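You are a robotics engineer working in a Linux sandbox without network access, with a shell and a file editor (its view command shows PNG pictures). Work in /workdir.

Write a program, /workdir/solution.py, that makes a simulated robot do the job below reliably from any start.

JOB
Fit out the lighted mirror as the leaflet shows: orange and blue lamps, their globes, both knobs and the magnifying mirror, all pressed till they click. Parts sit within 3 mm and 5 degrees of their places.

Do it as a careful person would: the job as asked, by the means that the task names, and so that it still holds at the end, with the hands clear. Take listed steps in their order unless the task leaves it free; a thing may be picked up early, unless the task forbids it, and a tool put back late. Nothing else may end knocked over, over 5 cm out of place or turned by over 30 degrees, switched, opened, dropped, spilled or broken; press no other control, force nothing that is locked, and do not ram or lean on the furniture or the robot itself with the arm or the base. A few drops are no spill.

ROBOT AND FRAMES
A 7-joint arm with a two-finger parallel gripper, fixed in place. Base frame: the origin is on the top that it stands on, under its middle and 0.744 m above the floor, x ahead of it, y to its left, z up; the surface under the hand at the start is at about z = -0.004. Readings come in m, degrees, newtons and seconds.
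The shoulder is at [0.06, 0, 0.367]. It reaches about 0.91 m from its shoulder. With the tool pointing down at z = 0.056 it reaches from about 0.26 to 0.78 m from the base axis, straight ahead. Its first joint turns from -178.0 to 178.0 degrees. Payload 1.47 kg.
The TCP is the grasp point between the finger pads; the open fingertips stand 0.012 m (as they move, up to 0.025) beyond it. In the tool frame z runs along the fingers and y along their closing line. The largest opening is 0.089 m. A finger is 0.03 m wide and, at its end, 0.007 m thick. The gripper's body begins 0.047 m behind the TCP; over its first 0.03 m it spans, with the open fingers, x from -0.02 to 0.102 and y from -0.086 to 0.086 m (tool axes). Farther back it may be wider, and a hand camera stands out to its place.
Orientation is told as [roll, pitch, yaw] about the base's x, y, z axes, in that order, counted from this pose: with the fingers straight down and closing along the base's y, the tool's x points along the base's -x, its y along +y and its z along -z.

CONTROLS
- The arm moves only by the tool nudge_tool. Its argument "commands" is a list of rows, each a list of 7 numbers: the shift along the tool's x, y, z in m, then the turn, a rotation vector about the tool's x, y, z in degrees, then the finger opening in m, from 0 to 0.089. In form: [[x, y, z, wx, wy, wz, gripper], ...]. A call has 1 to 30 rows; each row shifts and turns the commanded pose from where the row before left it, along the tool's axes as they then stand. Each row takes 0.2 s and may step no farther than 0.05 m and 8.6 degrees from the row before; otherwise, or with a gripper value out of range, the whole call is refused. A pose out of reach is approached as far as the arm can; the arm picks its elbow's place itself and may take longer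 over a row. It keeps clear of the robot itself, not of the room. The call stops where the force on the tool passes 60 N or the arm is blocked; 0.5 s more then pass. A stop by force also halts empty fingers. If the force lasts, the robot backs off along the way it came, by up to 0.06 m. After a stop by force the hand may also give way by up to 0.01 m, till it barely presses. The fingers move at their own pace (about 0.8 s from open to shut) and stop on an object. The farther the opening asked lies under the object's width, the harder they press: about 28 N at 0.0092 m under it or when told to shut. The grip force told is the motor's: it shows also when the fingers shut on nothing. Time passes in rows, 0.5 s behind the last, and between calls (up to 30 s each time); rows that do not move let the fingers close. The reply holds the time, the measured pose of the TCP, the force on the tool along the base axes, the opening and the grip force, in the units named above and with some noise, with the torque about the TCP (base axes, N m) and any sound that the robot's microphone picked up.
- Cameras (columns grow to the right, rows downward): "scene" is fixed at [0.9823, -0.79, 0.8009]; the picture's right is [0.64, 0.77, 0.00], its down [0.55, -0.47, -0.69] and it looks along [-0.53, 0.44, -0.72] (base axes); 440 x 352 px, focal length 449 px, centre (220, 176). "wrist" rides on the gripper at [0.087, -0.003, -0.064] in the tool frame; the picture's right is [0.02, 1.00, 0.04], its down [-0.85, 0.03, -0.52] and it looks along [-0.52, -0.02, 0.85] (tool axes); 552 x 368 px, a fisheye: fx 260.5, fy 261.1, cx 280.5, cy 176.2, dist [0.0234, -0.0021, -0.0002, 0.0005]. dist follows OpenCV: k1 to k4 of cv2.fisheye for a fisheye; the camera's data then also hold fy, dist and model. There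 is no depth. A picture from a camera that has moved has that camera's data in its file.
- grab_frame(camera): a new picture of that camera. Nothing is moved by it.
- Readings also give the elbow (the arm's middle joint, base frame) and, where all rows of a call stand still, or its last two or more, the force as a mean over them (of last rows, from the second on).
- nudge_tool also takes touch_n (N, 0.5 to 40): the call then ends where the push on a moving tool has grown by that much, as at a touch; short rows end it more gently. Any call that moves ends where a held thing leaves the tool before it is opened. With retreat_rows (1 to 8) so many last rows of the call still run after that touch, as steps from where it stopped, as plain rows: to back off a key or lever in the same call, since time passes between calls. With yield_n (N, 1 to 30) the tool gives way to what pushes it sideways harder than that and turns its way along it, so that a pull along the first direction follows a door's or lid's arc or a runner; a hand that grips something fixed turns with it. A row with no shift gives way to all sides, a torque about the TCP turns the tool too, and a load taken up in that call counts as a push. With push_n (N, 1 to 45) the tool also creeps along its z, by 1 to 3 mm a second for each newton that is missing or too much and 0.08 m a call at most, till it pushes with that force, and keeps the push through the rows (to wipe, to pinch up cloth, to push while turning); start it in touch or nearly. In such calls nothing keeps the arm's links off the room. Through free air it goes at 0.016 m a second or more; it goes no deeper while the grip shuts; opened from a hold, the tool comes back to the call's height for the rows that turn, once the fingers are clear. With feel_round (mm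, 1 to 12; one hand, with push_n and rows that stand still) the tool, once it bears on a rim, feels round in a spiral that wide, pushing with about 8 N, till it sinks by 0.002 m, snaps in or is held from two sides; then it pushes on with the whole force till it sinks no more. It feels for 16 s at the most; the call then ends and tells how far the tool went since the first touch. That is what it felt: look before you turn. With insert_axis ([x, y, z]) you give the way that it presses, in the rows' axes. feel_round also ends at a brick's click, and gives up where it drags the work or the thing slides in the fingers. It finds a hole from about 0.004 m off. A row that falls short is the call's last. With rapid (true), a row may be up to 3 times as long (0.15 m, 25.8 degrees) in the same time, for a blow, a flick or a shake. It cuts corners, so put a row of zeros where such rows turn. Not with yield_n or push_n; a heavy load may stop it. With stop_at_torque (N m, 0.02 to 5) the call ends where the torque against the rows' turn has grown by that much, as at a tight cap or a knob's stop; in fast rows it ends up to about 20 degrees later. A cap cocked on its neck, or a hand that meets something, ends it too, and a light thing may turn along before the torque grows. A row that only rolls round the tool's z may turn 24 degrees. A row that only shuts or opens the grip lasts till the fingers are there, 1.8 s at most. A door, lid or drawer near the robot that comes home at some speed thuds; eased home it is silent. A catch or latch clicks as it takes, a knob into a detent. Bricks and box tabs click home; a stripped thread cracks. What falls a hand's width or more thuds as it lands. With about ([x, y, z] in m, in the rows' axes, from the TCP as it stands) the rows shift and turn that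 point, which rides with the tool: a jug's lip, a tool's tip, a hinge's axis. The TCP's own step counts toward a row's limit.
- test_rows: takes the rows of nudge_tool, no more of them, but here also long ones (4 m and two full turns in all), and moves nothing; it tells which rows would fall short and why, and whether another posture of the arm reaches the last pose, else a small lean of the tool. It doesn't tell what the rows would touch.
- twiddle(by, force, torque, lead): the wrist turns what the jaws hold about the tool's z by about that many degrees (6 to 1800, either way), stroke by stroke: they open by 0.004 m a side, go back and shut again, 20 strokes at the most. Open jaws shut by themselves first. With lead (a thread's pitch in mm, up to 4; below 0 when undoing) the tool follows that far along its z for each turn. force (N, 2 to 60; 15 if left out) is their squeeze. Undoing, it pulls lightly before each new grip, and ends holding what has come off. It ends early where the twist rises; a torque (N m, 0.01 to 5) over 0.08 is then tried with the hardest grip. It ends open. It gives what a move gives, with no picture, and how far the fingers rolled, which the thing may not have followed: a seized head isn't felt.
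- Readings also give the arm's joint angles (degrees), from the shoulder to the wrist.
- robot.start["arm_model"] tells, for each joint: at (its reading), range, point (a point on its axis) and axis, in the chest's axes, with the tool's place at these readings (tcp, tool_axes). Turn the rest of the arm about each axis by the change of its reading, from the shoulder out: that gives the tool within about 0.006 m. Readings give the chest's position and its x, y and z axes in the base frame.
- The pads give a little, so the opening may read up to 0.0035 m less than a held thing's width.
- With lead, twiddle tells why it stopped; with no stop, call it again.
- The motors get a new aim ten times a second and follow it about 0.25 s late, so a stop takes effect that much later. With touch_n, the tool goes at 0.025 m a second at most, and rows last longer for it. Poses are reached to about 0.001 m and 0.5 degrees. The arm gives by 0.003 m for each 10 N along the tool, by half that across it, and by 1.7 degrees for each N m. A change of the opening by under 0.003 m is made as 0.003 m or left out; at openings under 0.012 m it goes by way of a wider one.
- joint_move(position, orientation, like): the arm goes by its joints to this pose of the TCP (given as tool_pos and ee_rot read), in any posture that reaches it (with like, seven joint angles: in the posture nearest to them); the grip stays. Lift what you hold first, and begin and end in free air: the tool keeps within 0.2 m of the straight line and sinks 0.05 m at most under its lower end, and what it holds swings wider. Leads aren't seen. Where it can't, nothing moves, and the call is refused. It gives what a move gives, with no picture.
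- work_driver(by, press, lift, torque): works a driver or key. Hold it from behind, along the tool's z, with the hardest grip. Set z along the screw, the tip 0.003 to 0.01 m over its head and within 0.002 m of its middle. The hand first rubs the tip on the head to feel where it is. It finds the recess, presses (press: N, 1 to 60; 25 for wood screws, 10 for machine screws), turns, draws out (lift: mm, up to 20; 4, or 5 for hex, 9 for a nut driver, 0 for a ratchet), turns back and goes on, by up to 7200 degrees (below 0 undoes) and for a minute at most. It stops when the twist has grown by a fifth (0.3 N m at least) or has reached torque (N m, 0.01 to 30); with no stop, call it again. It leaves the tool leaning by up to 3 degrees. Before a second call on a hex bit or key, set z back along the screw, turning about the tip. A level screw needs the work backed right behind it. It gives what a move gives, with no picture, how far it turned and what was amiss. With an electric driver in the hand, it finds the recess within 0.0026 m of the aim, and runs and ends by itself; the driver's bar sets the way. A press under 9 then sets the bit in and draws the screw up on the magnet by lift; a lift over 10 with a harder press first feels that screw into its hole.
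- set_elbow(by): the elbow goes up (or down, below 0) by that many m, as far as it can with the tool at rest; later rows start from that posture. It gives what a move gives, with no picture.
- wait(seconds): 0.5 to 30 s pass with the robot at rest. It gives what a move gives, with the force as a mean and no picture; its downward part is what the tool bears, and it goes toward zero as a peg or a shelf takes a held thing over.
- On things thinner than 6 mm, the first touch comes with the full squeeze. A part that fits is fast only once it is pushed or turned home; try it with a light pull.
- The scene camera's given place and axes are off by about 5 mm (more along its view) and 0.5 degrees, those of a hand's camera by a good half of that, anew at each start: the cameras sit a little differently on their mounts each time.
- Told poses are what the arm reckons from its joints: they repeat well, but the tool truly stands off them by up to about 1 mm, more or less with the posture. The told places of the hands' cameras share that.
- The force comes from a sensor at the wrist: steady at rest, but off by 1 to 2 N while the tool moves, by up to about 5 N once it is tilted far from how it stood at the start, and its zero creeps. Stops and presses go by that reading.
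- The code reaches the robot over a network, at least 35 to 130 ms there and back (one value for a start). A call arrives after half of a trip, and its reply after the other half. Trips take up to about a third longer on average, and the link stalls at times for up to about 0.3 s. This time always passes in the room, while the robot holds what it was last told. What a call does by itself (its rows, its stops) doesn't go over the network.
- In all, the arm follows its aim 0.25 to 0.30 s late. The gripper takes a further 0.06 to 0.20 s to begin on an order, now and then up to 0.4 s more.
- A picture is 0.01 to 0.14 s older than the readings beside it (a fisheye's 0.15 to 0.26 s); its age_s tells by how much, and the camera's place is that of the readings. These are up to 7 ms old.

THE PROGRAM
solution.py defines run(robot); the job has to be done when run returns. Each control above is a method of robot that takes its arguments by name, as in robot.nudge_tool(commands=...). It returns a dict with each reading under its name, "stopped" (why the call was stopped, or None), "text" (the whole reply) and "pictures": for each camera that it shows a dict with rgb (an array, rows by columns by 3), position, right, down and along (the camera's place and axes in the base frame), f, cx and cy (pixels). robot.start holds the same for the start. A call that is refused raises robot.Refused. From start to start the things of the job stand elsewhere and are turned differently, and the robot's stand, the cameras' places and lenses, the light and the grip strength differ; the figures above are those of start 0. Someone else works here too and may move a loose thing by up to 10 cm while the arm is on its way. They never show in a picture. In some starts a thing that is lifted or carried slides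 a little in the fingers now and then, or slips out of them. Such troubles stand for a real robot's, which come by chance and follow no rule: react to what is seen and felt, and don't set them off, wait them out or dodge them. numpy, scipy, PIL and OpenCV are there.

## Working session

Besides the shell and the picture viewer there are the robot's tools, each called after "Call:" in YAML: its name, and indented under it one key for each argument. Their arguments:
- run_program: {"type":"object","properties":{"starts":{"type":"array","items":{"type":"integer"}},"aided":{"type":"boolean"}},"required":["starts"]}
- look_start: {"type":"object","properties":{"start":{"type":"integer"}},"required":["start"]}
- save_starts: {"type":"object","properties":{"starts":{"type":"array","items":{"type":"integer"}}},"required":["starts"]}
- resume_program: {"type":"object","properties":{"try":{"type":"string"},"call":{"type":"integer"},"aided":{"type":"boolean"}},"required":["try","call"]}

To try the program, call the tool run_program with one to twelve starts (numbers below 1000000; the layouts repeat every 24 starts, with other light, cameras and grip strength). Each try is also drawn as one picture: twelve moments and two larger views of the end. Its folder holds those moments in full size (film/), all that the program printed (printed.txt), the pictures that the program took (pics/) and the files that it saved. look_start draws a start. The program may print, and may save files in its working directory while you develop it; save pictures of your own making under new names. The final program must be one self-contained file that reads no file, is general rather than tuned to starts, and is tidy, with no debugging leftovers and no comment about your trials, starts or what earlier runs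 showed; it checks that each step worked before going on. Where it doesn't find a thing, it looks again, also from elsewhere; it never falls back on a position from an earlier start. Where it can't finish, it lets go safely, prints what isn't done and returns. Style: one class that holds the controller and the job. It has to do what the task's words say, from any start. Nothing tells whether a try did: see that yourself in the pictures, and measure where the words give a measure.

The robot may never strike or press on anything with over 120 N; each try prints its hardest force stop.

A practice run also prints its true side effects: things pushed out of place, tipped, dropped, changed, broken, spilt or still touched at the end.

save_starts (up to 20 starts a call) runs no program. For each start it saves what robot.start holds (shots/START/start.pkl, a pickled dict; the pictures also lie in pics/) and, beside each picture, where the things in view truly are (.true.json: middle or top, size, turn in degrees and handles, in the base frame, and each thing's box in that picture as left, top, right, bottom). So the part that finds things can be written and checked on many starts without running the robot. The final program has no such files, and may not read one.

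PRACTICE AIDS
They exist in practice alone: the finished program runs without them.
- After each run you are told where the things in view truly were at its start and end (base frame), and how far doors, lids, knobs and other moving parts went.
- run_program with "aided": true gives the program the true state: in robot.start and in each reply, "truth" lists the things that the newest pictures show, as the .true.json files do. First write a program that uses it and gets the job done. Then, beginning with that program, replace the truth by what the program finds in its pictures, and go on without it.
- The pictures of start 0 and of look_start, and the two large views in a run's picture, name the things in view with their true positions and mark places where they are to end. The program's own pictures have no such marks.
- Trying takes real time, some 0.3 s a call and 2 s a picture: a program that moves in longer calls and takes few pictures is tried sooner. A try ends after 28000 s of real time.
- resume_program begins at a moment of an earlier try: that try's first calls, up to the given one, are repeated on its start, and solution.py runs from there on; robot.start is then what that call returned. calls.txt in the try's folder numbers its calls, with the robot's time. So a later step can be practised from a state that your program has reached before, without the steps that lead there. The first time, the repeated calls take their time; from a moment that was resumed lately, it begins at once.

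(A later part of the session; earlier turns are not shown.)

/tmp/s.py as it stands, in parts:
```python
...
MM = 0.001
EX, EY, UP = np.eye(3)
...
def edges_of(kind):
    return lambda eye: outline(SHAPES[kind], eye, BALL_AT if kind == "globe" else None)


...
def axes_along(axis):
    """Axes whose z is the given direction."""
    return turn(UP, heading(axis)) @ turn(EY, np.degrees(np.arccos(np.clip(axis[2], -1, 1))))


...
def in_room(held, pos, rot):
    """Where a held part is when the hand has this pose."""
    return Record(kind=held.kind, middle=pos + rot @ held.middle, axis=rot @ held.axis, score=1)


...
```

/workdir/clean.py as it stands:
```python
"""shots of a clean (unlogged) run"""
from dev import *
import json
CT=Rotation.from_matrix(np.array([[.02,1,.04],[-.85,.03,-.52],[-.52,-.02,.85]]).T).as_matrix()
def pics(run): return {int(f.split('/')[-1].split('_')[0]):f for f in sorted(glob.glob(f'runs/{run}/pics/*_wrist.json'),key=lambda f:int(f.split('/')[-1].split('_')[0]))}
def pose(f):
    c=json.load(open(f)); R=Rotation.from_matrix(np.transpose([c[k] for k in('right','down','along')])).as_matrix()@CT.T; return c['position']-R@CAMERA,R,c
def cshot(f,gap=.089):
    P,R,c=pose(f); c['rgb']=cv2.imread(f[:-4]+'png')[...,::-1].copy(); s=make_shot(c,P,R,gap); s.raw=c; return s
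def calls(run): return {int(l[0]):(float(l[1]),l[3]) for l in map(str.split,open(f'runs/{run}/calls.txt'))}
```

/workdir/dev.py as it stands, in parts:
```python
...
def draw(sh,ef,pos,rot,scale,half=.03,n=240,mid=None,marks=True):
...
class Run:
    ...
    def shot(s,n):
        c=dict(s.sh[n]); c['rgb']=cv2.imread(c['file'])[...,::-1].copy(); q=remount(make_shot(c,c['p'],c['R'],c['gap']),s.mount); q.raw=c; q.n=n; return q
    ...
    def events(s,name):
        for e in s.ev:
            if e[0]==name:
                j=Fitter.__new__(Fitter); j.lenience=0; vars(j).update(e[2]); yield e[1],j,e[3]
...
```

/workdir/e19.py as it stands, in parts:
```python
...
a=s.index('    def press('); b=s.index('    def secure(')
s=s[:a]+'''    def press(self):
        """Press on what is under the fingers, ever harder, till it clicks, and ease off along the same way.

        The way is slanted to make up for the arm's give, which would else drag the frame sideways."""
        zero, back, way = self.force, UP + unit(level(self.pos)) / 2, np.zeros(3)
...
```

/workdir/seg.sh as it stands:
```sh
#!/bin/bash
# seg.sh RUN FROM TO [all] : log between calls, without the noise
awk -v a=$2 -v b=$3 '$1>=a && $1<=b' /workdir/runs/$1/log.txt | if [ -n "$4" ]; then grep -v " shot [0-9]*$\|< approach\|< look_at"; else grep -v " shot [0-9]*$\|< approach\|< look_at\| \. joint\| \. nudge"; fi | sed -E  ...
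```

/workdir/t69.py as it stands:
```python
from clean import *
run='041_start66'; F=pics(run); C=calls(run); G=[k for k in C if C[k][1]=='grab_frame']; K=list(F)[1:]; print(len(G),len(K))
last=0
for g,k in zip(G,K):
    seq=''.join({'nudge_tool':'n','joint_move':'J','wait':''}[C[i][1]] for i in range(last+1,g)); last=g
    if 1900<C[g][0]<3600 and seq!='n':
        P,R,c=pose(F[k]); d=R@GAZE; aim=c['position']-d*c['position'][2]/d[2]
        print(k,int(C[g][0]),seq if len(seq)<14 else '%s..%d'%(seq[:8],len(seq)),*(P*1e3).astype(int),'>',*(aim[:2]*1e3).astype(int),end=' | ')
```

```bash
cd /workdir; ./seg.sh 043_start66 245 345 all | cut -c1-170
```

```text
245 . nudge [ 399.5 -413.1 83.1] F [-0.4 0.1 0.9] g0.0 STOP
245 < feel_top 0.001415
245 > press
246 . nudge [ 399.2 -412.8 82.9] F [0. 0.1 6.2] g0.0 
247 . nudge [ 399.3 -412.3 82.5] F [-0.4 0.2 10.5] g0.0 
248 . nudge [ 399. -412.5 81.5] F [ 0.5 -0.7 14. ] g0.0 heard: snap
249 . nudge [ 399. -412.7 84.1] F [-0.1 0.2 0. ] g0.0 
250 . nudge [ 399.1 -412.7 113.5] F [-0.2 0. -0.3] g0.0 
250 < secure True
250 < fit_next [orange lamp, [-106, 91.5], 0]
250 > fit_next
250 > check_frame
250 > look_at [ 474.2 -294.8 22.8] 0.28 []
251 . nudge [ 399.3 -412.9 113.4] F [-0.5 0.1 -0.2] g88.8 
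251 > approach [pose[ 476.5 -296.9 219.2] yaw-150 pitch5 roll0 gap89 cost5.2 room20.0..179]
252 . joint [ 476.8 -297.4 219.4] F [-0.1 0.2 0.1] g88.8 [-39 14 3 118 5 45 -70] 
254 fit fit_frame [-0.1 0.3 0. ] 0.0deg s0.98
254 > pick [orange lamp, [106, 91.5], 0]
254 > locate orange lamp
254 > look_at [472.1 47.4 -2.7] 0.175 [[0, 0.11], [-0.05, -0.055]]
254 > approach [pose[420.1 46.1 96.2] yaw-90 pitch-2 roll0 gap89 cost5.3 room20.0..207]
255 . joint [420.4 45.2 96.1] F [-0.3 0.1 -0.3] g88.8 [ 6 11 0 150 -5 18 -77] 
258 . nudge [530.2 46.1 96. ] F [-0.3 -0.6 0. ] g88.8 
261 . nudge [474.9 -3. 96.8] F [-0.3 0.3 0.1] g88.8 
263 > scan [shot257, shot260, shot263] [472.1 47.4 -2.7] 0.11
263 magnifier@[408.3 -2.8 8.6] ax[ 0 0 100] s0.94 l0.00
263 red knob@[428.6 -55.3 6.1] ax[ 0 0 100] s0.91 l0.00
263 orange lamp@[365.9 46.4 -2.7] ax[-84 55 0] s0.86 l0.00
263 blue lamp@[536.1 -38.8 5.3] ax[-100 3 0] s0.85 l0.00
263 blue lamp@[569.1 97.6 -2.7] ax[-98 -20 0] s0.83 l0.00
263 orange lamp@[410.9 92.1 -2.7] ax[-29 96 0] s0.82 l0.00
263 black knob@[467. 117.3 -1.9] ax[ 0 0 100] s0.89 l0.00
263 orange lamp@[472.6 47.1 -2.7] ax[-90 -44 0] s0.79 l0.00
263 < locate [orange lamp@[472.6 47.1 -2.7] ax[-90 -44 0] s0.79 l0.00, [shot257, shot260, shot263]]
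264 . nudge [474.8 -3.2 96.4] F [-0.3 0.1 -0.1] g19.9 
264 > approach [pose[456.3 45.4 22.4] yaw-153 pitch40 roll12 gap20 cost4.4 room3.8]
265 . joint [465.6 20.8 84.3] F [-0.2 0. -0.3] g19.9 [ -6 20 5 156 -7 -17 -56] 
266 . joint [456.7 44.5 72.3] F [-0.3 0. 0. ] g19.9 [ -8 43 8 160 -6 -65 -31] 
268 fit fit_part [-0.7 0.5 -0.1] 0.0deg s0.72
268 fit fit_part [-0.1 0.2 0. ] 0.0deg s0.79
268 > take [456.1 45.6 22.4] arr orange lamp@[-5.8 0. 29.5] ax[-74 0 -67] s0.00 l0.00
269 . nudge [456. 46.5 28.3] F [-0.3 -0.2 -0.1] g19.9 
270 . nudge [455.3 45.3 22.4] F [-0.5 0.2 -0.2] g19.9 
271 . nudge [455.5 45.3 22.2] F [-0.5 -0.1 -0.1] g13.7 
272 . nudge [455.7 46.2 33.9] F [-0.3 0.1 -0.4] g13.7 
273 . nudge [456. 46.3 72.3] F [-0.4 0. -0.2] g13.7 
273 < take True
273 < pick True
273 > fasten [[orange lamp, [106, 91.5], 0]]
273 > find_catch [[orange lamp, [106, 91.5], 0]]
273 > set_in [orange lamp, [106, 91.5], 0]
273 > hover_over [orange lamp, [106, 91.5], 0]
273 > approach [pose[ 368.6 -177.9 57.5] yaw-90 pitch-48 roll0 gap22 cost1.5 room4.9..8]
274 . joint [531.2 -60.5 118.3] F [-0.3 0.1 -0.3] g13.7 [-35 29 7 134 -81 -22 22] 
274 REFUSED joint_move it found no way there; nothing moved [-26.1 11. 9.7 150.2 -25.1 22.7 -69.4]
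275 . nudge [519. -94.5 108.3] F [0.1 0.4 0.1] g13.7 
276 . nudge [ 471.7 -111.3 101.8] F [-0.3 0.4 0.1] g13.7 
277 . nudge [ 397.1 -104.5 95.5] F [-0.2 0.1 -0.2] g13.7 
277 REFUSED joint_move it found no way there; nothing moved [ -7.6 14.6 -0.9 150.8 -85. 47.3 -19.8]
278 . nudge [458.4 -88.6 63. ] F [-0.3 0.2 -0.1] g13.7 
279 . nudge [ 457.2 -126.3 74.4] F [0.2 0. 0.1] g13.7 
280 . nudge [ 367.9 -178.3 107.1] F [-0.3 0.2 -0.2] g13.7 
281 . joint [ 368.6 -177. 107.4] F [-0.3 0.2 0.1] g13.7 [ -5 14 -2 150 -84 46 -19] 
283 fit fit_frame [ 0.6 -0.3 0. ] 0.0deg s0.87
283 < hover_over pose[ 368.6 -177.9 57.5] yaw-90 pitch-48 roll0 gap22 cost1.5 room4.9
284 . nudge [ 369.1 -178.5 70.7] F [ 0. 0.1 -0.1] g13.7 
285 . nudge [ 368. -178.5 63.4] F [-0.2 0.1 -0.2] g13.7 
286 . nudge [ 367.5 -179.1 52.1] F [-1.5 -2. 3.2] g13.7 
286 < set_in -0.004069
287 . nudge [ 367.5 -179. 52. ] F [-0.4 0.1 -0.1] g23.6 
288 . nudge [ 367.1 -178.4 100.1] F [-0.2 0. -0.2] g23.6 
288 > secure
288 > feel_top [ 368.6 -203.4 57.4] 0.005
289 . nudge [ 367.2 -178.3 100. ] F [-0.3 0.2 -0.1] g0.0 
289 > approach [pose[ 368.6 -203.4 81.7] yaw-195 pitch0 roll0 gap0 cost0.3 room20.0..24]
290 . joint [ 367.9 -190.8 116. ] F [ 0. 0. -0.2] g0.0 [-17 12 -4 143 -37 39 -25] 
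291 . joint [ 368.5 -203.8 132.3] F [-0.4 0. 0.2] g0.0 [-27 4 -5 149 1 25 -19] 
292 . joint [ 368.6 -203.8 132.3] F [-0.4 0.2 -0.3] g0.0 [-27 4 -5 149 0 25 -19] 
293 . nudge [ 369.2 -203.1 86.3] F [-0.5 0. 0.1] g0.0 
294 . nudge [ 368.4 -203. 76.1] F [-0.4 0.2 -0.1] g0.0 
294 < feel_top -0.005585
294 ! secure the part isn't in its seat
294 ! fasten the part isn't in its seat
294 > recover [orange lamp, [106, 91.5], 0]
295 . nudge [ 367.7 -203.4 123. ] F [-0.3 0.2 -0.3] g0.0 
295 > look_at [ 367.7 -203.4 22.8] 0.27 [[0, 0.11], [-0.05, -0.055]]
296 . nudge [ 367.8 -203.6 122.7] F [-0.2 0.1 -0.3] g88.8 
296 > approach [pose[ 382.3 -151.4 209.6] yaw-180 pitch5 roll0 gap89 cost5.1 room20.0..162]
297 . joint [ 382.2 -151.4 210.4] F [-0.1 0.2 0. ] g88.8 [-28 -13 2 153 4 35 -29] 
300 . nudge [ 382.3 -261. 209.1] F [-0.3 0.1 -0.1] g88.8 
303 . nudge [ 331.8 -206.9 209.1] F [-0.3 0.3 -0.2] g88.8 
305 > scan [shot299, shot302, shot305] [ 367.7 -203.4 123. ] 0.2
305 red knob@[428.3 -54.4 6.1] ax[ 0 0 100] s0.93 l0.00
305 magnifier@[408.4 -3.9 8.6] ax[ 0 0 100] s0.86 l0.00
305 blue lamp@[332.8 -95.6 5.3] ax[-100 2 0] s0.80 l0.00
305 globe@[ 288.7 -296.1 8.4] ax[-100 0 -2] s0.80 l0.00
305 > check_frame
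305 > look_at [ 474. -294.4 22.8] 0.28 []
305 > approach [pose[ 474.9 -297.4 219.2] yaw-180 pitch5 roll0 gap89 cost5.2 room20.0..179]
306 . joint [ 475.9 -297.9 218.7] F [-0.5 0.2 0. ] g88.8 [-35 13 0 120 4 42 -39] 
308 fit fit_frame [ 0.1 -0.1 0. ] 0.0deg s0.94
308 > pick [orange lamp, [106, 91.5], 0]
308 > locate orange lamp
308 > look_at [365.9 46.4 -2.7] 0.175 [[0, 0.11], [-0.05, -0.055]]
308 > approach [pose[338.8 90.8 96.2] yaw-150 pitch-2 roll0 gap89 cost5.3 room20.0..159]
309 . joint [ 406.9 -102.9 157.5] F [-0.2 0.2 -0.1] g88.8 [-24 -1 7 151 1 29 -32] 
310 . joint [338.1 90.9 96.3] F [-0.5 0. 0.2] g88.8 [ 14 2 3 163 -1 16 -10] 
311 . joint [338.6 90.8 96.5] F [-0.4 0.1 -0.1] g88.8 [ 14 2 3 163 -1 16 -10] 
314 . nudge [394.4 -4.8 96.4] F [-0.3 0.1 -0.2] g88.8 
317 . nudge [323. 18.3 95.7] F [-0.5 0.1 -0.2] g88.8 
319 > scan [shot313, shot316, shot319] [365.9 46.4 -2.7] 0.11
319 magnifier@[408.3 -3. 8.6] ax[ 0 0 100] s0.87 l0.00
319 orange lamp@[366. 46.6 -2.7] ax[-83 56 0] s0.81 l0.00
319 orange lamp@[410.7 92.2 -2.7] ax[-28 96 0] s0.75 l0.00
319 < locate [orange lamp@[366. 46.6 -2.7] ax[-83 56 0] s0.81 l0.00, [shot313, shot316, shot319]]
320 . nudge [323. 18.2 95.6] F [-0.2 0.2 -0.2] g26.0 
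320 > approach [pose[353.6 55. 19.7] yaw-34 pitch-24 roll0 gap26 cost1.7 room4.3]
321 . joint [333.5 29.6 87.4] F [-0.3 0.2 0.1] g26.0 [ 7 2 -1 164 -39 15 -24] 
322 . joint [343.2 42.2 78.6] F [-0.4 -0.1 0. ] g26.0 [ 11 7 -2 161 -76 17 -23] 
323 . joint [353.3 55. 70. ] F [-0.2 0.3 0.2] g26.0 [ 18 11 -5 158 -111 18 -22] 
325 fit fit_part [0.2 0.3 0. ] 0.0deg s0.84
325 fit fit_part [0.1 0.1 0. ] 0.0deg s0.83
325 > take [353.7 55.1 19.7] arr orange lamp@[-4.1 0. 26.6] ax[ 91 0 -42] s0.00 l0.00
326 . nudge [353.4 54.8 26.1] F [-0.3 0.2 0. ] g26.0 
327 . nudge [354.2 55.2 20.1] F [-0.4 0. 0. ] g26.0 
328 . nudge [354.3 55.1 20.1] F [-0.4 0. 0. ] g13.7 
329 . nudge [353.7 55. 31.8] F [-0.2 0.1 -0.1] g13.7 
330 . nudge [353.1 55.7 70.5] F [-0.3 0.2 -0.3] g13.7 
330 < take True
330 < pick True
330 > fasten [[orange lamp, [106, 91.5], 0]]
330 > find_catch [[orange lamp, [106, 91.5], 0]]
330 > set_in [orange lamp, [106, 91.5], 0]
330 > hover_over [orange lamp, [106, 91.5], 0]
330 > approach [pose[ 374.6 -181.5 55.9] yaw75 pitch65 roll0 gap22 cost3.8 room2.2..16]
331 . joint [358.1 -3.6 79.4] F [-0.5 0.5 -0.1] g13.7 [ 16 9 -3 160 -99 31 25] 
332 . joint [364. -63.1 88.2] F [-0.4 0.4 -0.2] g13.7 [ 15 13 -4 156 -87 43 74] 
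333 . joint [ 369.4 -121.8 97.3] F [-0.3 0.5 0. ] g13.7 [ 14 21 -7 148 -75 54 120] 
334 . joint [ 374.4 -181.5 106. ] F [-0.2 0.5 -0.1] g13.7 [ 9 30 -7 136 -66 66 165] 
336 fit fit_frame [0.1 0.6 0. ] 0.0deg s0.95
336 < hover_over pose[ 374.6 -181.5 55.9] yaw75 pitch65 roll0 gap22 cost3.8 room2.2
337 . nudge [ 374.4 -181.9 77.6] F [-0.2 0.4 0.4] g13.7 STOP
338 . nudge [ 374.2 -181.9 79.8] F [-0.2 0.3 -0.1] g13.7 
339 . nudge [ 375.2 -181.9 77.7] F [0. 0.4 0.3] g13.7 STOP
340 . nudge [ 374.7 -181.9 79.6] F [-0.4 0.3 0. ] g13.7 
341 . nudge [ 374.7 -181.9 77.5] F [-0.1 0.6 0.7] g13.7 STOP
342 . nudge [ 374.3 -182.1 79.7] F [-0.4 0.4 -0.2] g13.7 
343 . nudge [ 374.2 -182. 77.7] F [-0.3 0.2 0.5] g13.7 STOP
344 . nudge [ 374.4 -181.6 79.8] F [-0.2 0.5 -0.4] g13.7 
345 . nudge [ 374.6 -181.8 77.6] F [0.1 0.4 1. ] g13.7 STOP
```

```bash
cd /workdir; cat mont.py; cat > t70.py <<'E'
from dev import *
r=Run('043_start66')
ims=[]
for n in (268,283,299,302,308,336):
    s=r.shot(n); c=np.array([368.6,-203.4,38])*MM
    if n==268: c=np.array([472.6,47.1,-2.7])*MM
    if n in(283,336): c=c+[0,0,.03]
    ims.append(draw(s,edges_of('globe'),c,np.eye(3),1,.05,260,c,False))
cv2.imwrite('v/a.png',np.vstack([np.hstack(ims[:3]),np.hstack(ims[3:])]))
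E
python3 t70.py; ./seg.sh 043_start66 383 620 | grep -v "  *[a-z]* [a-z]*@.*l0.00$\|^[0-9]* [a-z]*@" | cut -c1-130 | head -90
```

```text
import sys,cv2,numpy as np
def mont(files,out,cols=3,s=1.0,labels=None):
    ims=[cv2.imread(f) if isinstance(f,str) else f for f in files]
    ims=[cv2.resize(i,None,fx=s,fy=s,interpolation=cv2.INTER_CUBIC) for i in ims]
    h=max(i.shape[0] for i in ims); w=max(i.shape[1] for i in ims)
    rows=(len(ims)+cols-1)//cols
    M=np.zeros((rows*h,cols*w,3),np.uint8)
    for k,i in enumerate(ims):
        r,c=divmod(k,cols); M[r*h:r*h+i.shape[0],c*w:c*w+i.shape[1]]=i
        t=labels[k] if labels else (files[k][-24:] if isinstance(files[k],str) else str(k))
        cv2.putText(M,str(t),(c*w+3,r*h+14),cv2.FONT_HERSHEY_SIMPLEX,0.45,(0,255,255),1)
    cv2.imwrite(out,M)
if __name__=='__main__':
    mont(sys.argv[4:],sys.argv[1],int(sys.argv[2]),float(sys.argv[3]))
384 ! set_in the part doesn't go into its seat
384 ! find_catch the part doesn't go into its seat
384 ! fasten the part doesn't go into its seat
384 > recover [orange lamp, [106, 91.5], 0]
385 > lay_down [orange lamp, [106, 91.5], 0]
385 > approach [pose[ 406.9 -124.8 28.1] yaw-180 pitch-24 roll0 gap22 cost0.6 room4.6, pose[ 406.9 -124.8 28.1] yaw-180 pitch-24 r
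393 > check_frame
393 > look_at [ 474.1 -294.5 22.8] 0.28 []
394 > approach [pose[ 473.4 -297.6 219.2] yaw-210 pitch5 roll0 gap89 cost5.1 room20.0..179]
397 fit fit_frame [ 0.1 -0.2 0. ] 0.0deg s0.94
397 > secure
397 > feel_top [ 368.8 -203.7 57.4] 0.005
398 > approach [pose[ 368.8 -203.7 81.7] yaw-210 pitch0 roll0 gap0 cost0.1 room20.0..24]
401 < feel_top -0.003785
401 ! secure the part isn't in its seat
401 > recover [orange lamp, [106, 91.5], 0]
402 > look_at [ 368.5 -203.2 22.8] 0.27 [[0, 0.11], [-0.05, -0.055]]
403 > approach [pose[ 407.2 -165.5 209.6] yaw-210 pitch5 roll0 gap89 cost5.1 room20.0..162]
412 > scan [shot406, shot409, shot412] [ 368.5 -203.2 122.5] 0.2
412 > check_frame
412 > look_at [ 474.2 -294.7 22.8] 0.28 []
412 > approach [pose[ 473.5 -297.7 219.2] yaw-210 pitch5 roll0 gap89 cost5.2 room20.0..179]
416 fit fit_frame [-0. 0. 0.] 0.0deg s0.94
416 > pick [orange lamp, [106, 91.5], 0]
416 > locate orange lamp
416 > look_at [ 393.2 -121.5 5.3] 0.175 [[0, 0.11], [-0.05, -0.055]]
416 > approach [pose[392. -69.5 104.2] yaw-180 pitch-2 roll0 gap89 cost5.2 room20.0..170]
425 > scan [shot419, shot422, shot425] [ 393.2 -121.5 5.3] 0.11
425 < locate [orange lamp@[ 392.8 -122.1 5.3] ax[100 -2 0] s0.83 l0.00, [shot419, shot422, shot425]]
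426 > approach [pose[ 414.1 -122.5 28.8] yaw-1 pitch49 roll0 gap26 cost3.4 room6.5]
432 fit fit_part [ 0.6 0.1 -0. ] 0.0deg s0.79
432 fit fit_part [ 0.2 -0. 0. ] 0.0deg s0.83
437 < take True
437 < pick True
437 > fasten [[orange lamp, [106, 91.5], 0]]
437 > find_catch [[orange lamp, [106, 91.5], 0]]
437 > set_in [orange lamp, [106, 91.5], 0]
437 > hover_over [orange lamp, [106, 91.5], 0]
437 > approach [pose[ 392.2 -203.7 61.7] yaw-180 pitch-40 roll0 gap22 cost3.3 room1.7..17]
443 fit fit_frame [ 0.1 -0.2 0. ] 0.1deg s0.92
443 < hover_over pose[ 392.2 -203.7 61.7] yaw-180 pitch-40 roll0 gap22 cost3.3 room1.7
498 ! set_in the part doesn't go into its seat
498 ! find_catch the part doesn't go into its seat
498 ! fasten the part doesn't go into its seat
498 > recover [orange lamp, [106, 91.5], 0]
499 > lay_down [orange lamp, [106, 91.5], 0]
499 > approach [pose[ 337.6 -549.8 51.9] yaw0 pitch0 roll0 gap22 cost0.6 room5.8, pose[ 337.6 -549.8 51.9] yaw0 pitch0 roll0 gap22
506 > check_frame
506 > look_at [ 474.2 -294.7 22.8] 0.28 []
507 > approach [pose[ 471.2 -293.9 219.2] yaw59 pitch5 roll0 gap89 cost5.3 room20.0..179]
510 fit fit_frame [ 0.3 -0.2 0. ] 0.0deg s0.95
510 > secure
510 > feel_top [ 369.1 -203.8 57.4] 0.005
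511 > approach [pose[ 369.1 -203.8 81.7] yaw59 pitch0 roll0 gap0 cost0.2 room9.9..24]
514 < feel_top -0.005685
514 ! secure the part isn't in its seat
514 > recover [orange lamp, [106, 91.5], 0]
515 > look_at [ 368.4 -203.7 22.8] 0.27 [[0, 0.11], [-0.05, -0.055]]
516 > approach [pose[ 420.4 -218.3 209.6] yaw90 pitch5 roll0 gap89 cost5.1 room20.0..162]
525 > scan [shot519, shot522, shot525] [ 368.4 -203.7 122.8] 0.2
525 > check_frame
525 > look_at [ 474.5 -294.8 22.8] 0.28 []
525 > approach [pose[ 471.5 -295.7 219.2] yaw90 pitch5 roll0 gap89 cost5.2 room20.0..179]
528 fit fit_frame [-0.3 0.2 0. ] 0.0deg s0.97
528 > pick [orange lamp, [106, 91.5], 0]
528 > locate orange lamp
528 > look_at [ 342.5 -548.8 19.6] 0.175 [[0, 0.11], [-0.05, -0.055]]
528 > approach [pose[ 386.9 -521.7 118.5] yaw-240 pitch-2 roll0 gap89 cost5.3 room20.0..108]
538 > scan [shot532, shot535, shot538] [ 342.5 -548.8 19.6] 0.11
538 > look_at [ 342.5 -548.8 19.6] 0.175 [[0, 0.11], [-0.05, -0.055]]
538 > approach [pose[ 402.3 -549.4 108.9] yaw59 pitch14 roll0 gap89 cost5.3 room20.0..103]
548 > scan [shot542, shot545, shot548] [ 342.5 -548.8 19.6] 0.11
548 > look_at [ 342.5 -548.8 19.6] 0.175 [[0, 0.11], [-0.05, -0.055]]
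548 > approach [pose[ 333.6 -494. 120.1] yaw-150 pitch-14 roll0 gap89 cost5.4 room20.0..108]
560 > scan [shot554, shot557, shot560] [ 342.5 -548.8 19.6] 0.11
560 > look_at [ 342.5 -548.8 -1.9] 0.27 [[0, 0.11], [-0.05, -0.055]]
560 > approach [pose[ 357.2 -496.8 184.9] yaw-180 pitch5 roll0 gap89 cost5.2 room20.0..127]
569 > scan [shot563, shot566, shot569] [ 342.5 -548.8 19.6] 0.2
569 > look_at [ 365.5 -550.1 5.3] 0.175 [[0, 0.11], [-0.05, -0.055]]
569 > approach [pose[ 409.9 -523. 104.2] yaw-240 pitch-2 roll0 gap89 cost5.2 room20.0..113]
579 > scan [shot573, shot576, shot579] [ 365.5 -550.1 5.3] 0.11
579 < locate [orange lamp@[ 365.1 -549.8 5.3] ax[100 4 0] s0.86 l0.00, [shot573, shot576, shot579]]
580 > approach [pose[ 380.1 -549.2 27.7] yaw-177 pitch-24 roll0 gap26 cost1.0 room4.3]
583 fit fit_part [-0.1 -0.1 0.2] 0.0deg s0.82
583 fit fit_part [-0. -0. 0.] 0.0deg s0.87
588 < take True
588 < pick True
588 > fasten [[orange lamp, [106, 91.5], 0]]
588 > find_catch [[orange lamp, [106, 91.5], 0]]
588 > set_in [orange lamp, [106, 91.5], 0]
```

View /workdir/v/a.png

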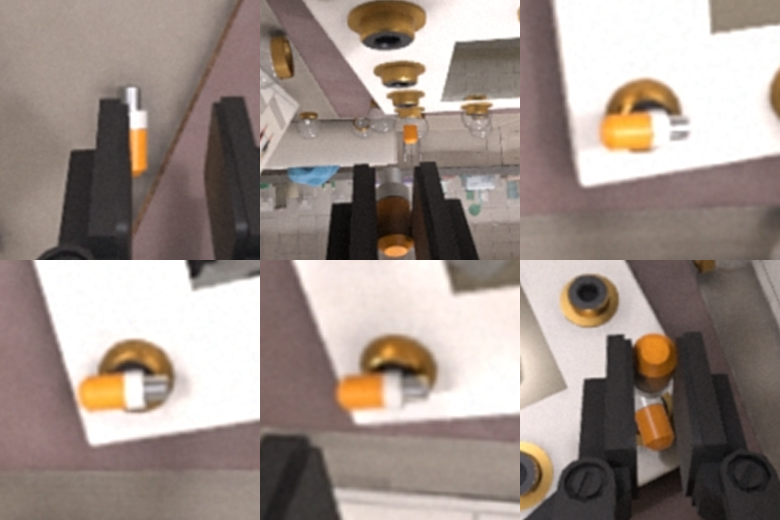

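```bash
cd /workdir; ./seg.sh 043_start90 325 372 all | grep -v "^[0-9]* [a-z ]*@.*l0.00$" | cut -c1-130 | head -70
```

```text
325 . joint [ 425.9 -115.3 86. ] F [-0.5 0. 0.2] g13.5 [ 18 26 -13 138 -68 47 90] 
326 . joint [ 466.4 -202.2 94.2] F [-0.2 0.4 0.2] g13.5 [ 4 33 -11 124 -61 52 46] 
327 . joint [ 506.5 -289.5 102.2] F [-0.1 0. 0.1] g13.5 [ -8 43 -8 102 -51 60 0] 
328 . joint [ 547. -376.7 110.2] F [0.1 0.1 0.2] g13.5 [-20 61 -4 67 -41 77 -49] 
330 fit fit_frame [-0.7 -0.7 0. ] 0.1deg s0.90
330 < hover_over pose[ 547.1 -376.9 60.6] yaw-135 pitch-48 roll0 gap22 cost1.9 room4.7
331 . nudge [ 547.1 -376.8 73.4] F [-0.1 0.1 0.3] g13.5 
332 . nudge [ 547. -376.8 70.2] F [-0.3 0. 1.3] g13.5 STOP
333 . nudge [ 547.2 -376.9 72.7] F [ 0. -0.1 0.3] g13.5 
334 . nudge [ 548. -377.1 73.4] F [-0.1 0.2 0.3] g13.5 
335 . nudge [ 547.6 -377. 70.6] F [-0.2 0. 1. ] g13.5 STOP
336 . nudge [ 547.8 -376.9 72.9] F [ 0. -0.3 0.3] g13.5 
337 . nudge [ 546.2 -378.1 72.9] F [-0.1 -0.2 0.3] g13.5 
338 . nudge [ 546.3 -378. 70. ] F [-0.4 -0.1 1.1] g13.5 STOP
339 . nudge [ 546.6 -377.8 71.2] F [0.2 0.1 0.3] g13.5 
340 . nudge [ 546.4 -377.8 73.6] F [-0.1 0.1 0.3] g13.5 
341 . nudge [ 547.1 -377.8 70.4] F [ 0. -0.2 0.9] g13.5 STOP
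342 . nudge [ 547.2 -377.5 72.2] F [-0.1 -0.1 0.1] g13.5 
343 . nudge [ 546. -377.1 73.2] F [ 0.2 -0.3 0.4] g13.5 
344 . nudge [ 546.3 -377.2 70.2] F [ 0.3 -0.2 0.6] g13.5 STOP
345 . nudge [ 546.3 -377.2 72.8] F [ 0. -0.3 0.2] g13.5 
346 . nudge [ 546.9 -375.2 73.2] F [-0.2 -0.2 0.1] g13.5 
347 . nudge [ 546.9 -376.1 70.7] F [0. 0. 1.2] g13.5 STOP
348 . nudge [ 546.9 -376.2 72.9] F [-0.2 -0.1 0.2] g13.5 
349 . nudge [ 548.1 -375.1 72.2] F [0.1 0.2 0.3] g13.5 
350 . nudge [ 548.4 -375.7 70.6] F [ 0.1 -0.2 0.5] g13.5 STOP
351 . nudge [ 548.4 -375.5 72.7] F [ 0. -0.1 0.3] g13.5 
352 . nudge [ 545.1 -377.9 73.1] F [ 0. -0.1 0. ] g13.5 
353 . nudge [ 546. -377.9 70.1] F [-0.1 0. 0.8] g13.5 STOP
354 . nudge [ 546. -378. 72.2] F [-0.1 0.3 0.2] g13.5 
355 . nudge [ 546. -378. 73.2] F [-0.1 -0.1 0.1] g13.5 
356 . nudge [ 545.9 -379.2 69.6] F [-0.1 -0.3 0.8] g13.5 STOP
357 . nudge [ 546.4 -378.7 71.9] F [-0.1 -0.2 0.5] g13.5 
358 . nudge [ 546. -379.2 72.8] F [-0.2 0.1 0.1] g13.5 
359 . nudge [ 546.4 -378.5 69.9] F [ 0. -0.3 1.1] g13.5 STOP
360 . nudge [ 546.5 -378.5 72.2] F [0.1 0.1 0. ] g13.5 
361 . nudge [ 548. -377.7 72.9] F [0.1 0. 0.1] g13.5 
362 . nudge [ 548.6 -378.3 70.4] F [-0.1 -0.1 0.8] g13.5 STOP
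363 . nudge [ 548.5 -378. 72.6] F [ 0.2 -0.2 0.3] g13.5 
364 . nudge [ 544.4 -377.9 73. ] F [-0.1 -0.3 0. ] g13.5 
365 . nudge [ 545.1 -378.8 69.9] F [0. 0. 0.9] g13.5 STOP
366 . nudge [ 545. -378.8 72. ] F [0.1 0.2 0. ] g13.5 
367 . nudge [ 545.8 -375.5 72.6] F [0.2 0. 0.2] g13.5 
368 . nudge [ 546. -376.4 70.3] F [ 0. -0.1 0.6] g13.5 STOP
369 . nudge [ 546. -376.4 72.3] F [ 0. -0.3 0.2] g13.5 
370 . nudge [ 547.7 -376.1 73.7] F [ 0.2 -0.2 0.2] g13.5 
371 . nudge [ 547.9 -376.1 70.5] F [ 0. -0.3 1.1] g13.5 STOP
372 . nudge [ 547.7 -376.1 72.7] F [-0.2 0. 0.1] g13.5 
```

```bash
cd /workdir; ./seg.sh 043_start90 300 325 all | cut -c1-130 | tail -32; ./seg.sh 043_start90 373 402 all | grep STOP | cut -c1-36 | tr '\n' ' '; cat > t70.py <<'E'
from dev import *
r=Run('043_start90')
ims=[]
print([k for k in r.sh if 300<k<340])
for n,j,a in r.events('set_in'):
    if 320<n<330:
        h=j.held
        s=r.shot(330); p=in_room(h,s.raw['p'],s.raw['R']); half=17.4*MM*j.frame.scale
        for m in (True,False): ims.append(draw(s,edges_of(h.kind),p.middle-half*p.axis,axes_along(p.axis),j.frame.scale,.04,300,p.middle,m))
        s=r.shot(max(k for k in r.sh if k<n)); q=in_room(h,s.raw['p']-.05*UP,s.raw['R'])
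        ims.append(draw(s,edges_of(h.kind),q.middle-half*q.axis,axes_along(q.axis),j.frame.scale,.04,300,q.middle,True))
cv2.imwrite('v/a.png',np.hstack(ims))
E
python3 t70.py
```

```text
304 > locate orange lamp
304 > look_at [350.8 42.2 -2.7] 0.175 [[0, 0.11], [-0.05, -0.055]]
304 > approach [pose[395.2 69.3 96.2] yaw-240 pitch-2 roll0 gap89 cost5.3 room20.0..143]
305 . joint [395.3 68.2 95.9] F [0.1 0. 0.2] g88.8 [ 10 8 0 154 5 17 66] 
308 . nudge [300. 14.1 96.4] F [0.1 0.1 0. ] g88.8 
311 . nudge [322. 85.9 96.1] F [ 0.1 -0.6 0.3] g88.8 
313 > scan [shot307, shot310, shot313] [350.8 42.2 -2.7] 0.11
313 magnifier@[407.9 -2.6 8.5] ax[ 0 0 100] s0.83 l0.00
313 orange lamp@[410.4 93.2 -2.7] ax[-28 96 0] s0.78 l0.00
313 orange lamp@[351. 43.6 -2.7] ax[-34 94 0] s0.73 l0.00
313 < locate [orange lamp@[351. 43.6 -2.7] ax[-34 94 0] s0.73 l0.00, [shot307, shot310, shot313]]
314 . nudge [321.9 85.5 96.1] F [ 0. -0.4 0.4] g25.7 
314 > approach [pose[344.5 61.2 19.3] yaw-249 pitch41 roll0 gap26 cost2.2 room4.1]
315 . joint [333.1 72.3 82.6] F [-0.1 0.1 0.1] g25.7 [ 26 9 -5 155 -26 30 110] 
316 . joint [345.1 60.7 69.5] F [-0.2 -0.1 0.1] g25.7 [ 49 19 -14 151 -61 41 163] 
318 fit fit_part [ 0.8 -2. -0.1] 0.0deg s0.82
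318 fit fit_part [ 0.6 -1.7 0. ] 0.0deg s0.74
318 > take [345.1 59.6 19.3] arr orange lamp@[-0.8 0. 28.9] ax[-74 0 -67] s0.00 l0.00
319 . nudge [344.5 60. 25.1] F [-0.1 0.1 0.4] g25.7 
320 . nudge [345.7 60.2 19. ] F [-0.1 -0.2 0.7] g25.7 
321 . nudge [345.6 60.4 19.2] F [-0.3 0.3 1.1] g13.5 
322 . nudge [345.3 60.1 31.1] F [ 0. -0.1 0.1] g13.5 
323 . nudge [345.2 59.7 69.2] F [ 0.1 -0.1 0.1] g13.5 
323 < take True
323 < pick True
323 > fasten [[orange lamp, [-106, -43.1], 0]]
323 > find_catch [[orange lamp, [-106, -43.1], 0]]
323 > set_in [orange lamp, [-106, -43.1], 0]
323 > hover_over [orange lamp, [-106, -43.1], 0]
323 > approach [pose[ 547.1 -376.9 60.6] yaw-135 pitch-48 roll0 gap22 cost1.9 room4.7, pose[ 516.1 -407.9 60.6] yaw45 pitch-48 rol
324 . joint [385.3 -27.5 77. ] F [-0.1 0.1 0.2] g13.5 [ 34 22 -15 148 -68 44 130] 
325 . joint [ 425.9 -115.3 86. ] F [-0.5 0. 0.2] g13.5 [ 18 26 -13 138 -68 47 90] 
374 . nudge [ 546.8 -378.9 70. ] F [ 377 . nudge [ 548.9 -377.4 70.5] F [ 380 . nudge [ 545.6 -378.6 69.7] F [ 383 . nudge [ 545.2 -378.2 70. ] F [ 386 . nudge [ 549.5 -377.4 70.4] F [ 389 . nudge [ 548.4 -376.9 70.4] F [ 392 . nudge [ 548.3 -377.2 70.4] F [ 395 . nudge [ 546.9 -375.8 70.7] F [ 398 . nudge [ 545.9 -377.4 70.4] F [ 401 . nudge [ 545.2 -380.7 69.6] F [ [304, 307, 310, 313, 318, 330]
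```

View /workdir/v/a.png

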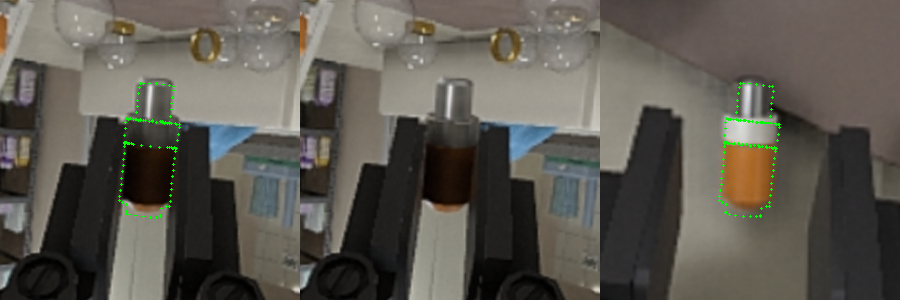

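```bash
cd /workdir
for f in runs/0{33,35,36,38,39,42,43}_*/log.txt; do n=$(grep -c REFUSED $f); [ $n -gt 0 ] && { echo "$f $n of $(grep -c '\. joint' $f)"; awk '/\. joint/{j=$0} /REFUSED/{sub(/.*g[0-9.]+ /,"",j); r=$0; sub(/.*moved/,"",r); print "   ",$1,j,"->",r}' $f | head -5 | sed -E 's/ +/ /g'; }; done
echo; for f in runs/0{29,3[0-9],4[0-9]}_*/log.txt; do awk -v f=$f '/\. nudge/{l=$0} /< set_in/{n++; if (l !~ /STOP/) print f, $1, $NF, l}' $f; done | sed -E 's/ +/ /g; s/runs.//; s/.log.txt//' | cut -c1-150 | head -30; cat runs/0{29,3[0-9],4[0-9]}_*/log.txt | grep -c "< set_in"
```

```text
runs/033_start12/log.txt 5 of 415
 560 [-90 45 70 165 46 -37 93] -> [-140.1 47.8 120.3 166.2 -3.7 13.3 144.2]
 563 [-90 45 70 165 46 -37 93] -> [-122. 0.3 67.5 135.7 52.5 59.5 85.4]
 566 [-90 45 70 165 46 -37 93] -> [-69.9 20.7 24.4 100.3 -0.4 95.1 119.5]
 571 [-54 54 24 65 130 -59 -13] -> [-48.1 52.4 18.2 75. 84.6 -24.6 28.2]
 574 [-54 54 24 65 130 -59 -13] -> [-41.5 50.1 11.3 84.9 39.2 10.4 69.9]
runs/033_start15/log.txt 1 of 254
 615 [ -7 22 3 143 -58 -19 16] -> [ -2.5 21.6 4.8 130.8 -21.6 16.3 -55.4]
runs/033_start17/log.txt 2 of 274
 565 [-40 -6 6 169 18 -24 -9] -> [-77.1 -3.6 20.8 111.8 -72.4 -61.5 45.3]
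 568 [-40 -6 6 169 18 -24 -9] -> [-50.9 -16.3 6.3 124.7 -6.6 57.9 -66.5]
runs/035_start24/log.txt 1 of 268
 22 [-83 -15 -6 90 20 124 -46] -> [-83.5 -51.2 -3.7 140.6 15.6 78.3 -57.7]
runs/035_start36/log.txt 1 of 245
 8 [-59 -35 -6 107 11 104 -69] -> [ -76.8 -40.9 -6.4 110.5 18.3 117.3 -103.8]
runs/035_start37/log.txt 2 of 287
 9 [-62 -35 -6 107 10 106 -72] -> [ -81.7 -41.6 -6.5 110.3 17.7 119.9 -108.5]
 12 [-62 -35 -6 107 10 106 -72] -> [ -83. -51.8 -6. 136.3 15.4 104.9 -113.6]
runs/035_start40/log.txt 1 of 273
 9 [-61 -36 -3 110 9 94 -44] -> [-85. -47.8 -7. 115.4 18.1 111.1 -83. ]
runs/035_start42/log.txt 1 of 250
 316 [ 18 12 -4 155 -113 17 -25] -> [ -47.7 39. 2.2 117.1 -114.4 -36. 18.6]
runs/035_start46/log.txt 1 of 383
 9 [ -63 -39 -3 124 2 105 -125] -> [ -77.4 -43.2 -1.5 126.2 3.8 118.4 -167.1]
runs/035_start47/log.txt 1 of 275
 21 [-75 -17 -3 92 7 114 -15] -> [-77.6 -52. -1.3 143. 6.3 68.1 -19.9]
runs/036_start25/log.txt 1 of 277
 22 [-83 -1 -15 83 34 137 -71] -> [-85.9 -41.7 -4.1 133.5 19.3 87.8 -89.6]
runs/036_start28/log.txt 3 of 270
 8 [-34 -18 0 86 1 89 -5] -> [ 7.4 -52.4 5.3 102.9 -10.9 112.3 35.6]
 23 [-79 -19 -10 93 19 125 -46] -> [-85.3 -57.3 -4.4 142.9 15. 82.6 -58.5]
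 32 [-34 -18 -1 86 1 89 -5] stops so far: 1 -> [ 7.5 -52.5 5.3 103. -10.9 112.2 35.7]
runs/036_start30/log.txt 2 of 290
 8 [-66 -37 -4 108 12 106 -73] -> [ -78.2 -44.6 -7.1 111.9 17.7 120.1 -105. ]
 1457 [-10 -1 20 164 5 19 34] DQ20 -> [-29.5 -18.8 50.3 175. 42.6 24.1 8.8]
runs/036_start36/log.txt 2 of 344
 8 [-59 -35 -6 107 11 104 -69] -> [ -76.7 -41. -6.4 110.6 18.3 117.2 -103.8]
 631 [-20 -1 13 164 24 27 30] -> [-42.8 -17.8 46.2 175. 49.1 34.1 15.9]
runs/038_start32/log.txt 1 of 74
 8 [-51 -34 0 94 8 106 -30] -> [-84.6 -44.2 -9.3 96.5 19.4 126.2 -79.6]
runs/039_start32/log.txt 1 of 281
 8 [-51 -34 0 94 8 106 -30] -> [-84.5 -44. -9.3 96.2 19.4 126.3 -79.5]
runs/039_start35/log.txt 2 of 287
 9 [-65 -36 -6 107 10 107 -75] -> [ -85.8 -42.8 -6.7 110.5 17. 122.4 -112.4]
 11 [-65 -36 -6 107 10 107 -75] -> [ -70.5 -40.3 -7.6 119.2 10.3 110. -110.8]
runs/043_start66/log.txt 2 of 372
 274 [-35 29 7 134 -81 -22 22] -> [-26.1 11. 9.7 150.2 -25.1 22.7 -69.4]
 277 [-35 29 7 134 -81 -22 22] -> [ -7.6 14.6 -0.9 150.8 -85. 47.3 -19.8]

031_start8 1492 -0.001016 1492 3211 . nudge [ 330.1 -431.6 64. ] F [ 0. -0.9 10.5] g38.7 
032_start3 321 0.00147 321 989 . nudge [ 506.5 -447.8 59.3] F [-4.4 4.3 8.4] g14.1 the forearm leant on something, up to 21 N
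035_start47 1244 -0.0002564 1244 2764 . nudge [ 509.9 -464.8 68.2] F [0.4 1. 6.6] g38.3 
036_start27 578 0.001167 578 1185 . nudge [ 442.2 -449. 59.4] F [-4.8 -0.2 5. ] g14.0 the forearm leant on something, up to 25 N
036_start36 1008 -0.002182 1008 2150 . nudge [ 385.2 -325.6 66.6] F [-1.3 -0.4 8.4] g36.0 
036_start36 1016 -0.002282 1016 2168 . nudge [ 452.6 -338.8 66.5] F [-1.2 -0.4 7.1] g36.0 
036_start36 1143 -0.0006867 1143 2441 . nudge [ 451.1 -336.5 69. ] F [-1.6 -0.7 9.2] g38.3 
036_start36 1151 -0.002587 1151 2467 . nudge [ 302.7 -378.9 67.1] F [ 0.4 -1.1 6.4] g36.0 
036_start36 1159 -0.002887 1159 2493 . nudge [ 383.4 -322.6 66.8] F [ 0.8 -2.5 6.9] g36.0 
039_start35 790 0.004757 790 1582 . nudge [ 381.6 -241. 63.3] F [-2.2 0.2 -0.8] g13.7 
043_start66 286 -0.004069 286 405 . nudge [ 367.5 -179.1 52.1] F [-1.5 -2. 3.2] g13.7 
043_start66 1482 -0.0006436 1482 2687 . nudge [ 391.7 -427.7 53.3] F [-1.9 2.1 8.3] g34.8 
1412
```

```bash
cd /workdir; python3 t69.py
```

```text
544 544
1264 1910 nnnnnJJJJJJJ 437 -183 106 > 429 -380 | 1285 1948 nnnnnnJJ..19 479 -295 214 > 483 -302 | 1295 1967 nJJnnnnJ 454 -138 204 > 461 -146 | 1304 1989 J 480 -295 214 > 485 -303 | 1307 1993 J 373 -454 111 > 386 -466 | 1318 2009 nJ 349 -491 81 > 350 -493 | 1332 2031 nnnnnJJJJJJJ 437 -178 102 > 430 -370 | 1342 2048 nnnnnJJJ 472 -388 102 > 415 -573 | 1352 2064 nnnnnJJJ 437 -179 102 > 430 -371 | 1372 2096 nnnnnnJJ..18 470 -300 214 > 462 -301 | 1376 2103 JJ 514 -556 178 > 518 -547 | 1386 2123 J 520 -356 203 > 522 -338 | 1398 2152 JJJJ 664 -380 160 > 670 -417 | 1409 2171 JJJ 514 -398 109 > 531 -392 | 1418 2188 J 515 -393 101 > 564 -396 | 1427 2203 J 503 -399 110 > 503 -405 | 1436 2221 J 528 -390 179 > 543 -388 | 1446 2241 J 369 -463 177 > 361 -469 | 1455 2260 J 663 -200 170 > 666 -207 | 1465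 2280 JJ 497 -606 160 > 503 -643 | 1478 2298 JJJJJ 306 -252 170 > 303 -259 | 1488 2319 JJ 611 -529 195 > 679 -631 | 1500 2339 JJJJ 364 -646 170 > 363 -654 | 1512 2357 JJJJ 409 -53 178 > 414 -62 | 1522 2378 J 605 -23 170 > 610 -28 | 1532 2400 JJ 234 -581 244 > 211 -557 | 1543 2416 JJJ 364 -116 161 > 328 -102 | 1555 2438 JJJJ 3 -403 142 > 69 -398 | 1567 2468 JJJJ 228 -717 172 > 238 -746 | 1579 2494 JJJ 329 -734 195 > 337 -856 | 1593 2519 JJJJJJ 17 -256 142 > 71 -220 | 1606 2541 JJJJJ 477 156 170 > 472 150 | 1616 2558 JJ 674 185 170 > 668 179 | 1626 2574 JJ 317 127 161 > 280 121 | 1637 2591 JJJ 248 -756 195 > 193 -865 | 1649 2614 JJJJ 72 174 267 > -16 -1 | 1661 2626 JJJ 414 366 170 > 413 359 | 1671 2642 JJ 611 395 169 > 610 388 | 1681 2665 JJ 183 333 169 > 186 327 | 1690 2680 J 6 306 294 > -11 256 | 1701 2699 JJJ 565 -450 178 > 582 -492 | 1710 2718 J 511 -239 202 > 544 -266 | 1720 2743 JJ 708 -404 170 > 752 -410 | 1730 2761 J 543 -383 109 > 562 -387 | 1739 2777 J 517 -383 102 > 566 -387 | 1748 2793 J 504 -390 110 > 504 -395 | 1757 2812 J 529 -381 180 > 544 -379 | 1766 2834 J 315 -463 178 > 359 -470 | 1775 2853 J 653 -221 169 > 694 -204 | 1784 2869 J 538 -613 160 > 604 -657 | 1797 2885 JJJJJ 334 -363 169 > 292 -380 | 1810 2913 JJJJ 702 -566 141 > 798 -628 | 1819 2928 J 373 -661 170 > 409 -689 | 1829 2950 JJ 427 -54 178 > 468 -37 | 1838 2969 J 623 -25 170 > 664 -7 | 1850 2991 JJJJ 204 -598 240 > 113 -590 | 1860 3005 JJ 304 -167 170 > 262 -184 | 1876 3034 JJJJJJJJ 35 -293 140 > 149 -299 | 1888 3055 JJJJ 472 -756 185 > 635 -861 | 1898 3067 J 196 -687 170 > 232 -715 | 1907 3087 J 376 -789 218 > 440 -918 | 1919 3111 JJJJ 23 -253 232 > 74 -214 | 1930 3132 JJJ 423 155 169 > 467 150 | 1940 3151 JJ 620 184 169 > 664 178 | 1951 3172 JJJ 291 54 169 > 263 18 | 1963 3191 JJJJ 262 -828 218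 > 254 -973 | 1983 3221 JJJnnnnnn 11 162 360 > 19 28 | 1993 3234 JJ 352 315 170 > 379 352 | 2002 3248 J 549 344 170 > 576 380 | 2014 3267 JJJJ 198 323 170 > 242 317 | 2025 3281 JJJ 74 279 294 > 83 242 | 2037 3300 JJJJ 443 -544 168 > 485 -538 | 2046 3321 J 557 -491 121 > 543 -495 | 2055 3336 J 592 -449 113 > 564 -489 | 2064 3351 J 540 -501 122 > 548 -492 | 2074 3373 nJ 613 -445 179 > 606 -458 | 2084 3391 J 473 -301 214 > 466 -306 | 2087 3395 J 473 -337 329 > 462 -313 | 2090 3399 J 474 -301 213 > 466 -306 | 2094 3405 JJ 473 -380 472 > 457 -321 | 2097 3409 J 474 -301 214 > 467 -306 | 2101 3414 nJ 525 -315 204 > 519 -323 | 2110 3432 J 474 -301 214 > 467 -306 | 2114 3437 JJ 474 -336 328 > 463 -313 | 2118 3442 JJ 474 -302 214 > 467 -307 | 2121 3446 J 473 -381 472 > 457 -321 | 2124 3450 J 473 -302 214 > 465 -306 | 2128 3455 nJ 526 -316 205 > 519 -323 | 2138 3474 JJ 473 -301 213 > 466 -306 | 2142 3479 JJ 473 -337 328 > 462 -313 | 2145 3483 J 474 -301 214 > 466 -306 | 2149 3488 JJ 474 -381 472 > 457 -321 | 2153 3494 JJ 474 -302 214 > 466 -306 | 2157 3499 nJ 525 -316 204 > 518 -324 | 2167 3517 JJ 474 -301 214 > 466 -306 | 2171 3522 JJ 473 -336 328 > 462 -313 | 2174 3526 J 473 -302 214 > 466 -307 | 2178 3531 JJ 474 -381 471 > 457 -320 | 2182 3537 JJ 474 -301 214 > 467 -305 | 2186 3542 nJ 526 -315 205 > 519 -322 | 2196 3561 JJ 474 -301 214 > 467 -306 | 2200 3565 JJ 473 -337 328 > 462 -313 | 2204 3569 J 474 -302 214 > 467 -306 | 2208 3575 JJ 473 -380 472 > 457 -319 | 2212 3580 JJ 474 -301 214 > 466 -306 | 2217 3586 nJJ 525 -315 204 > 518 -322 | 
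```

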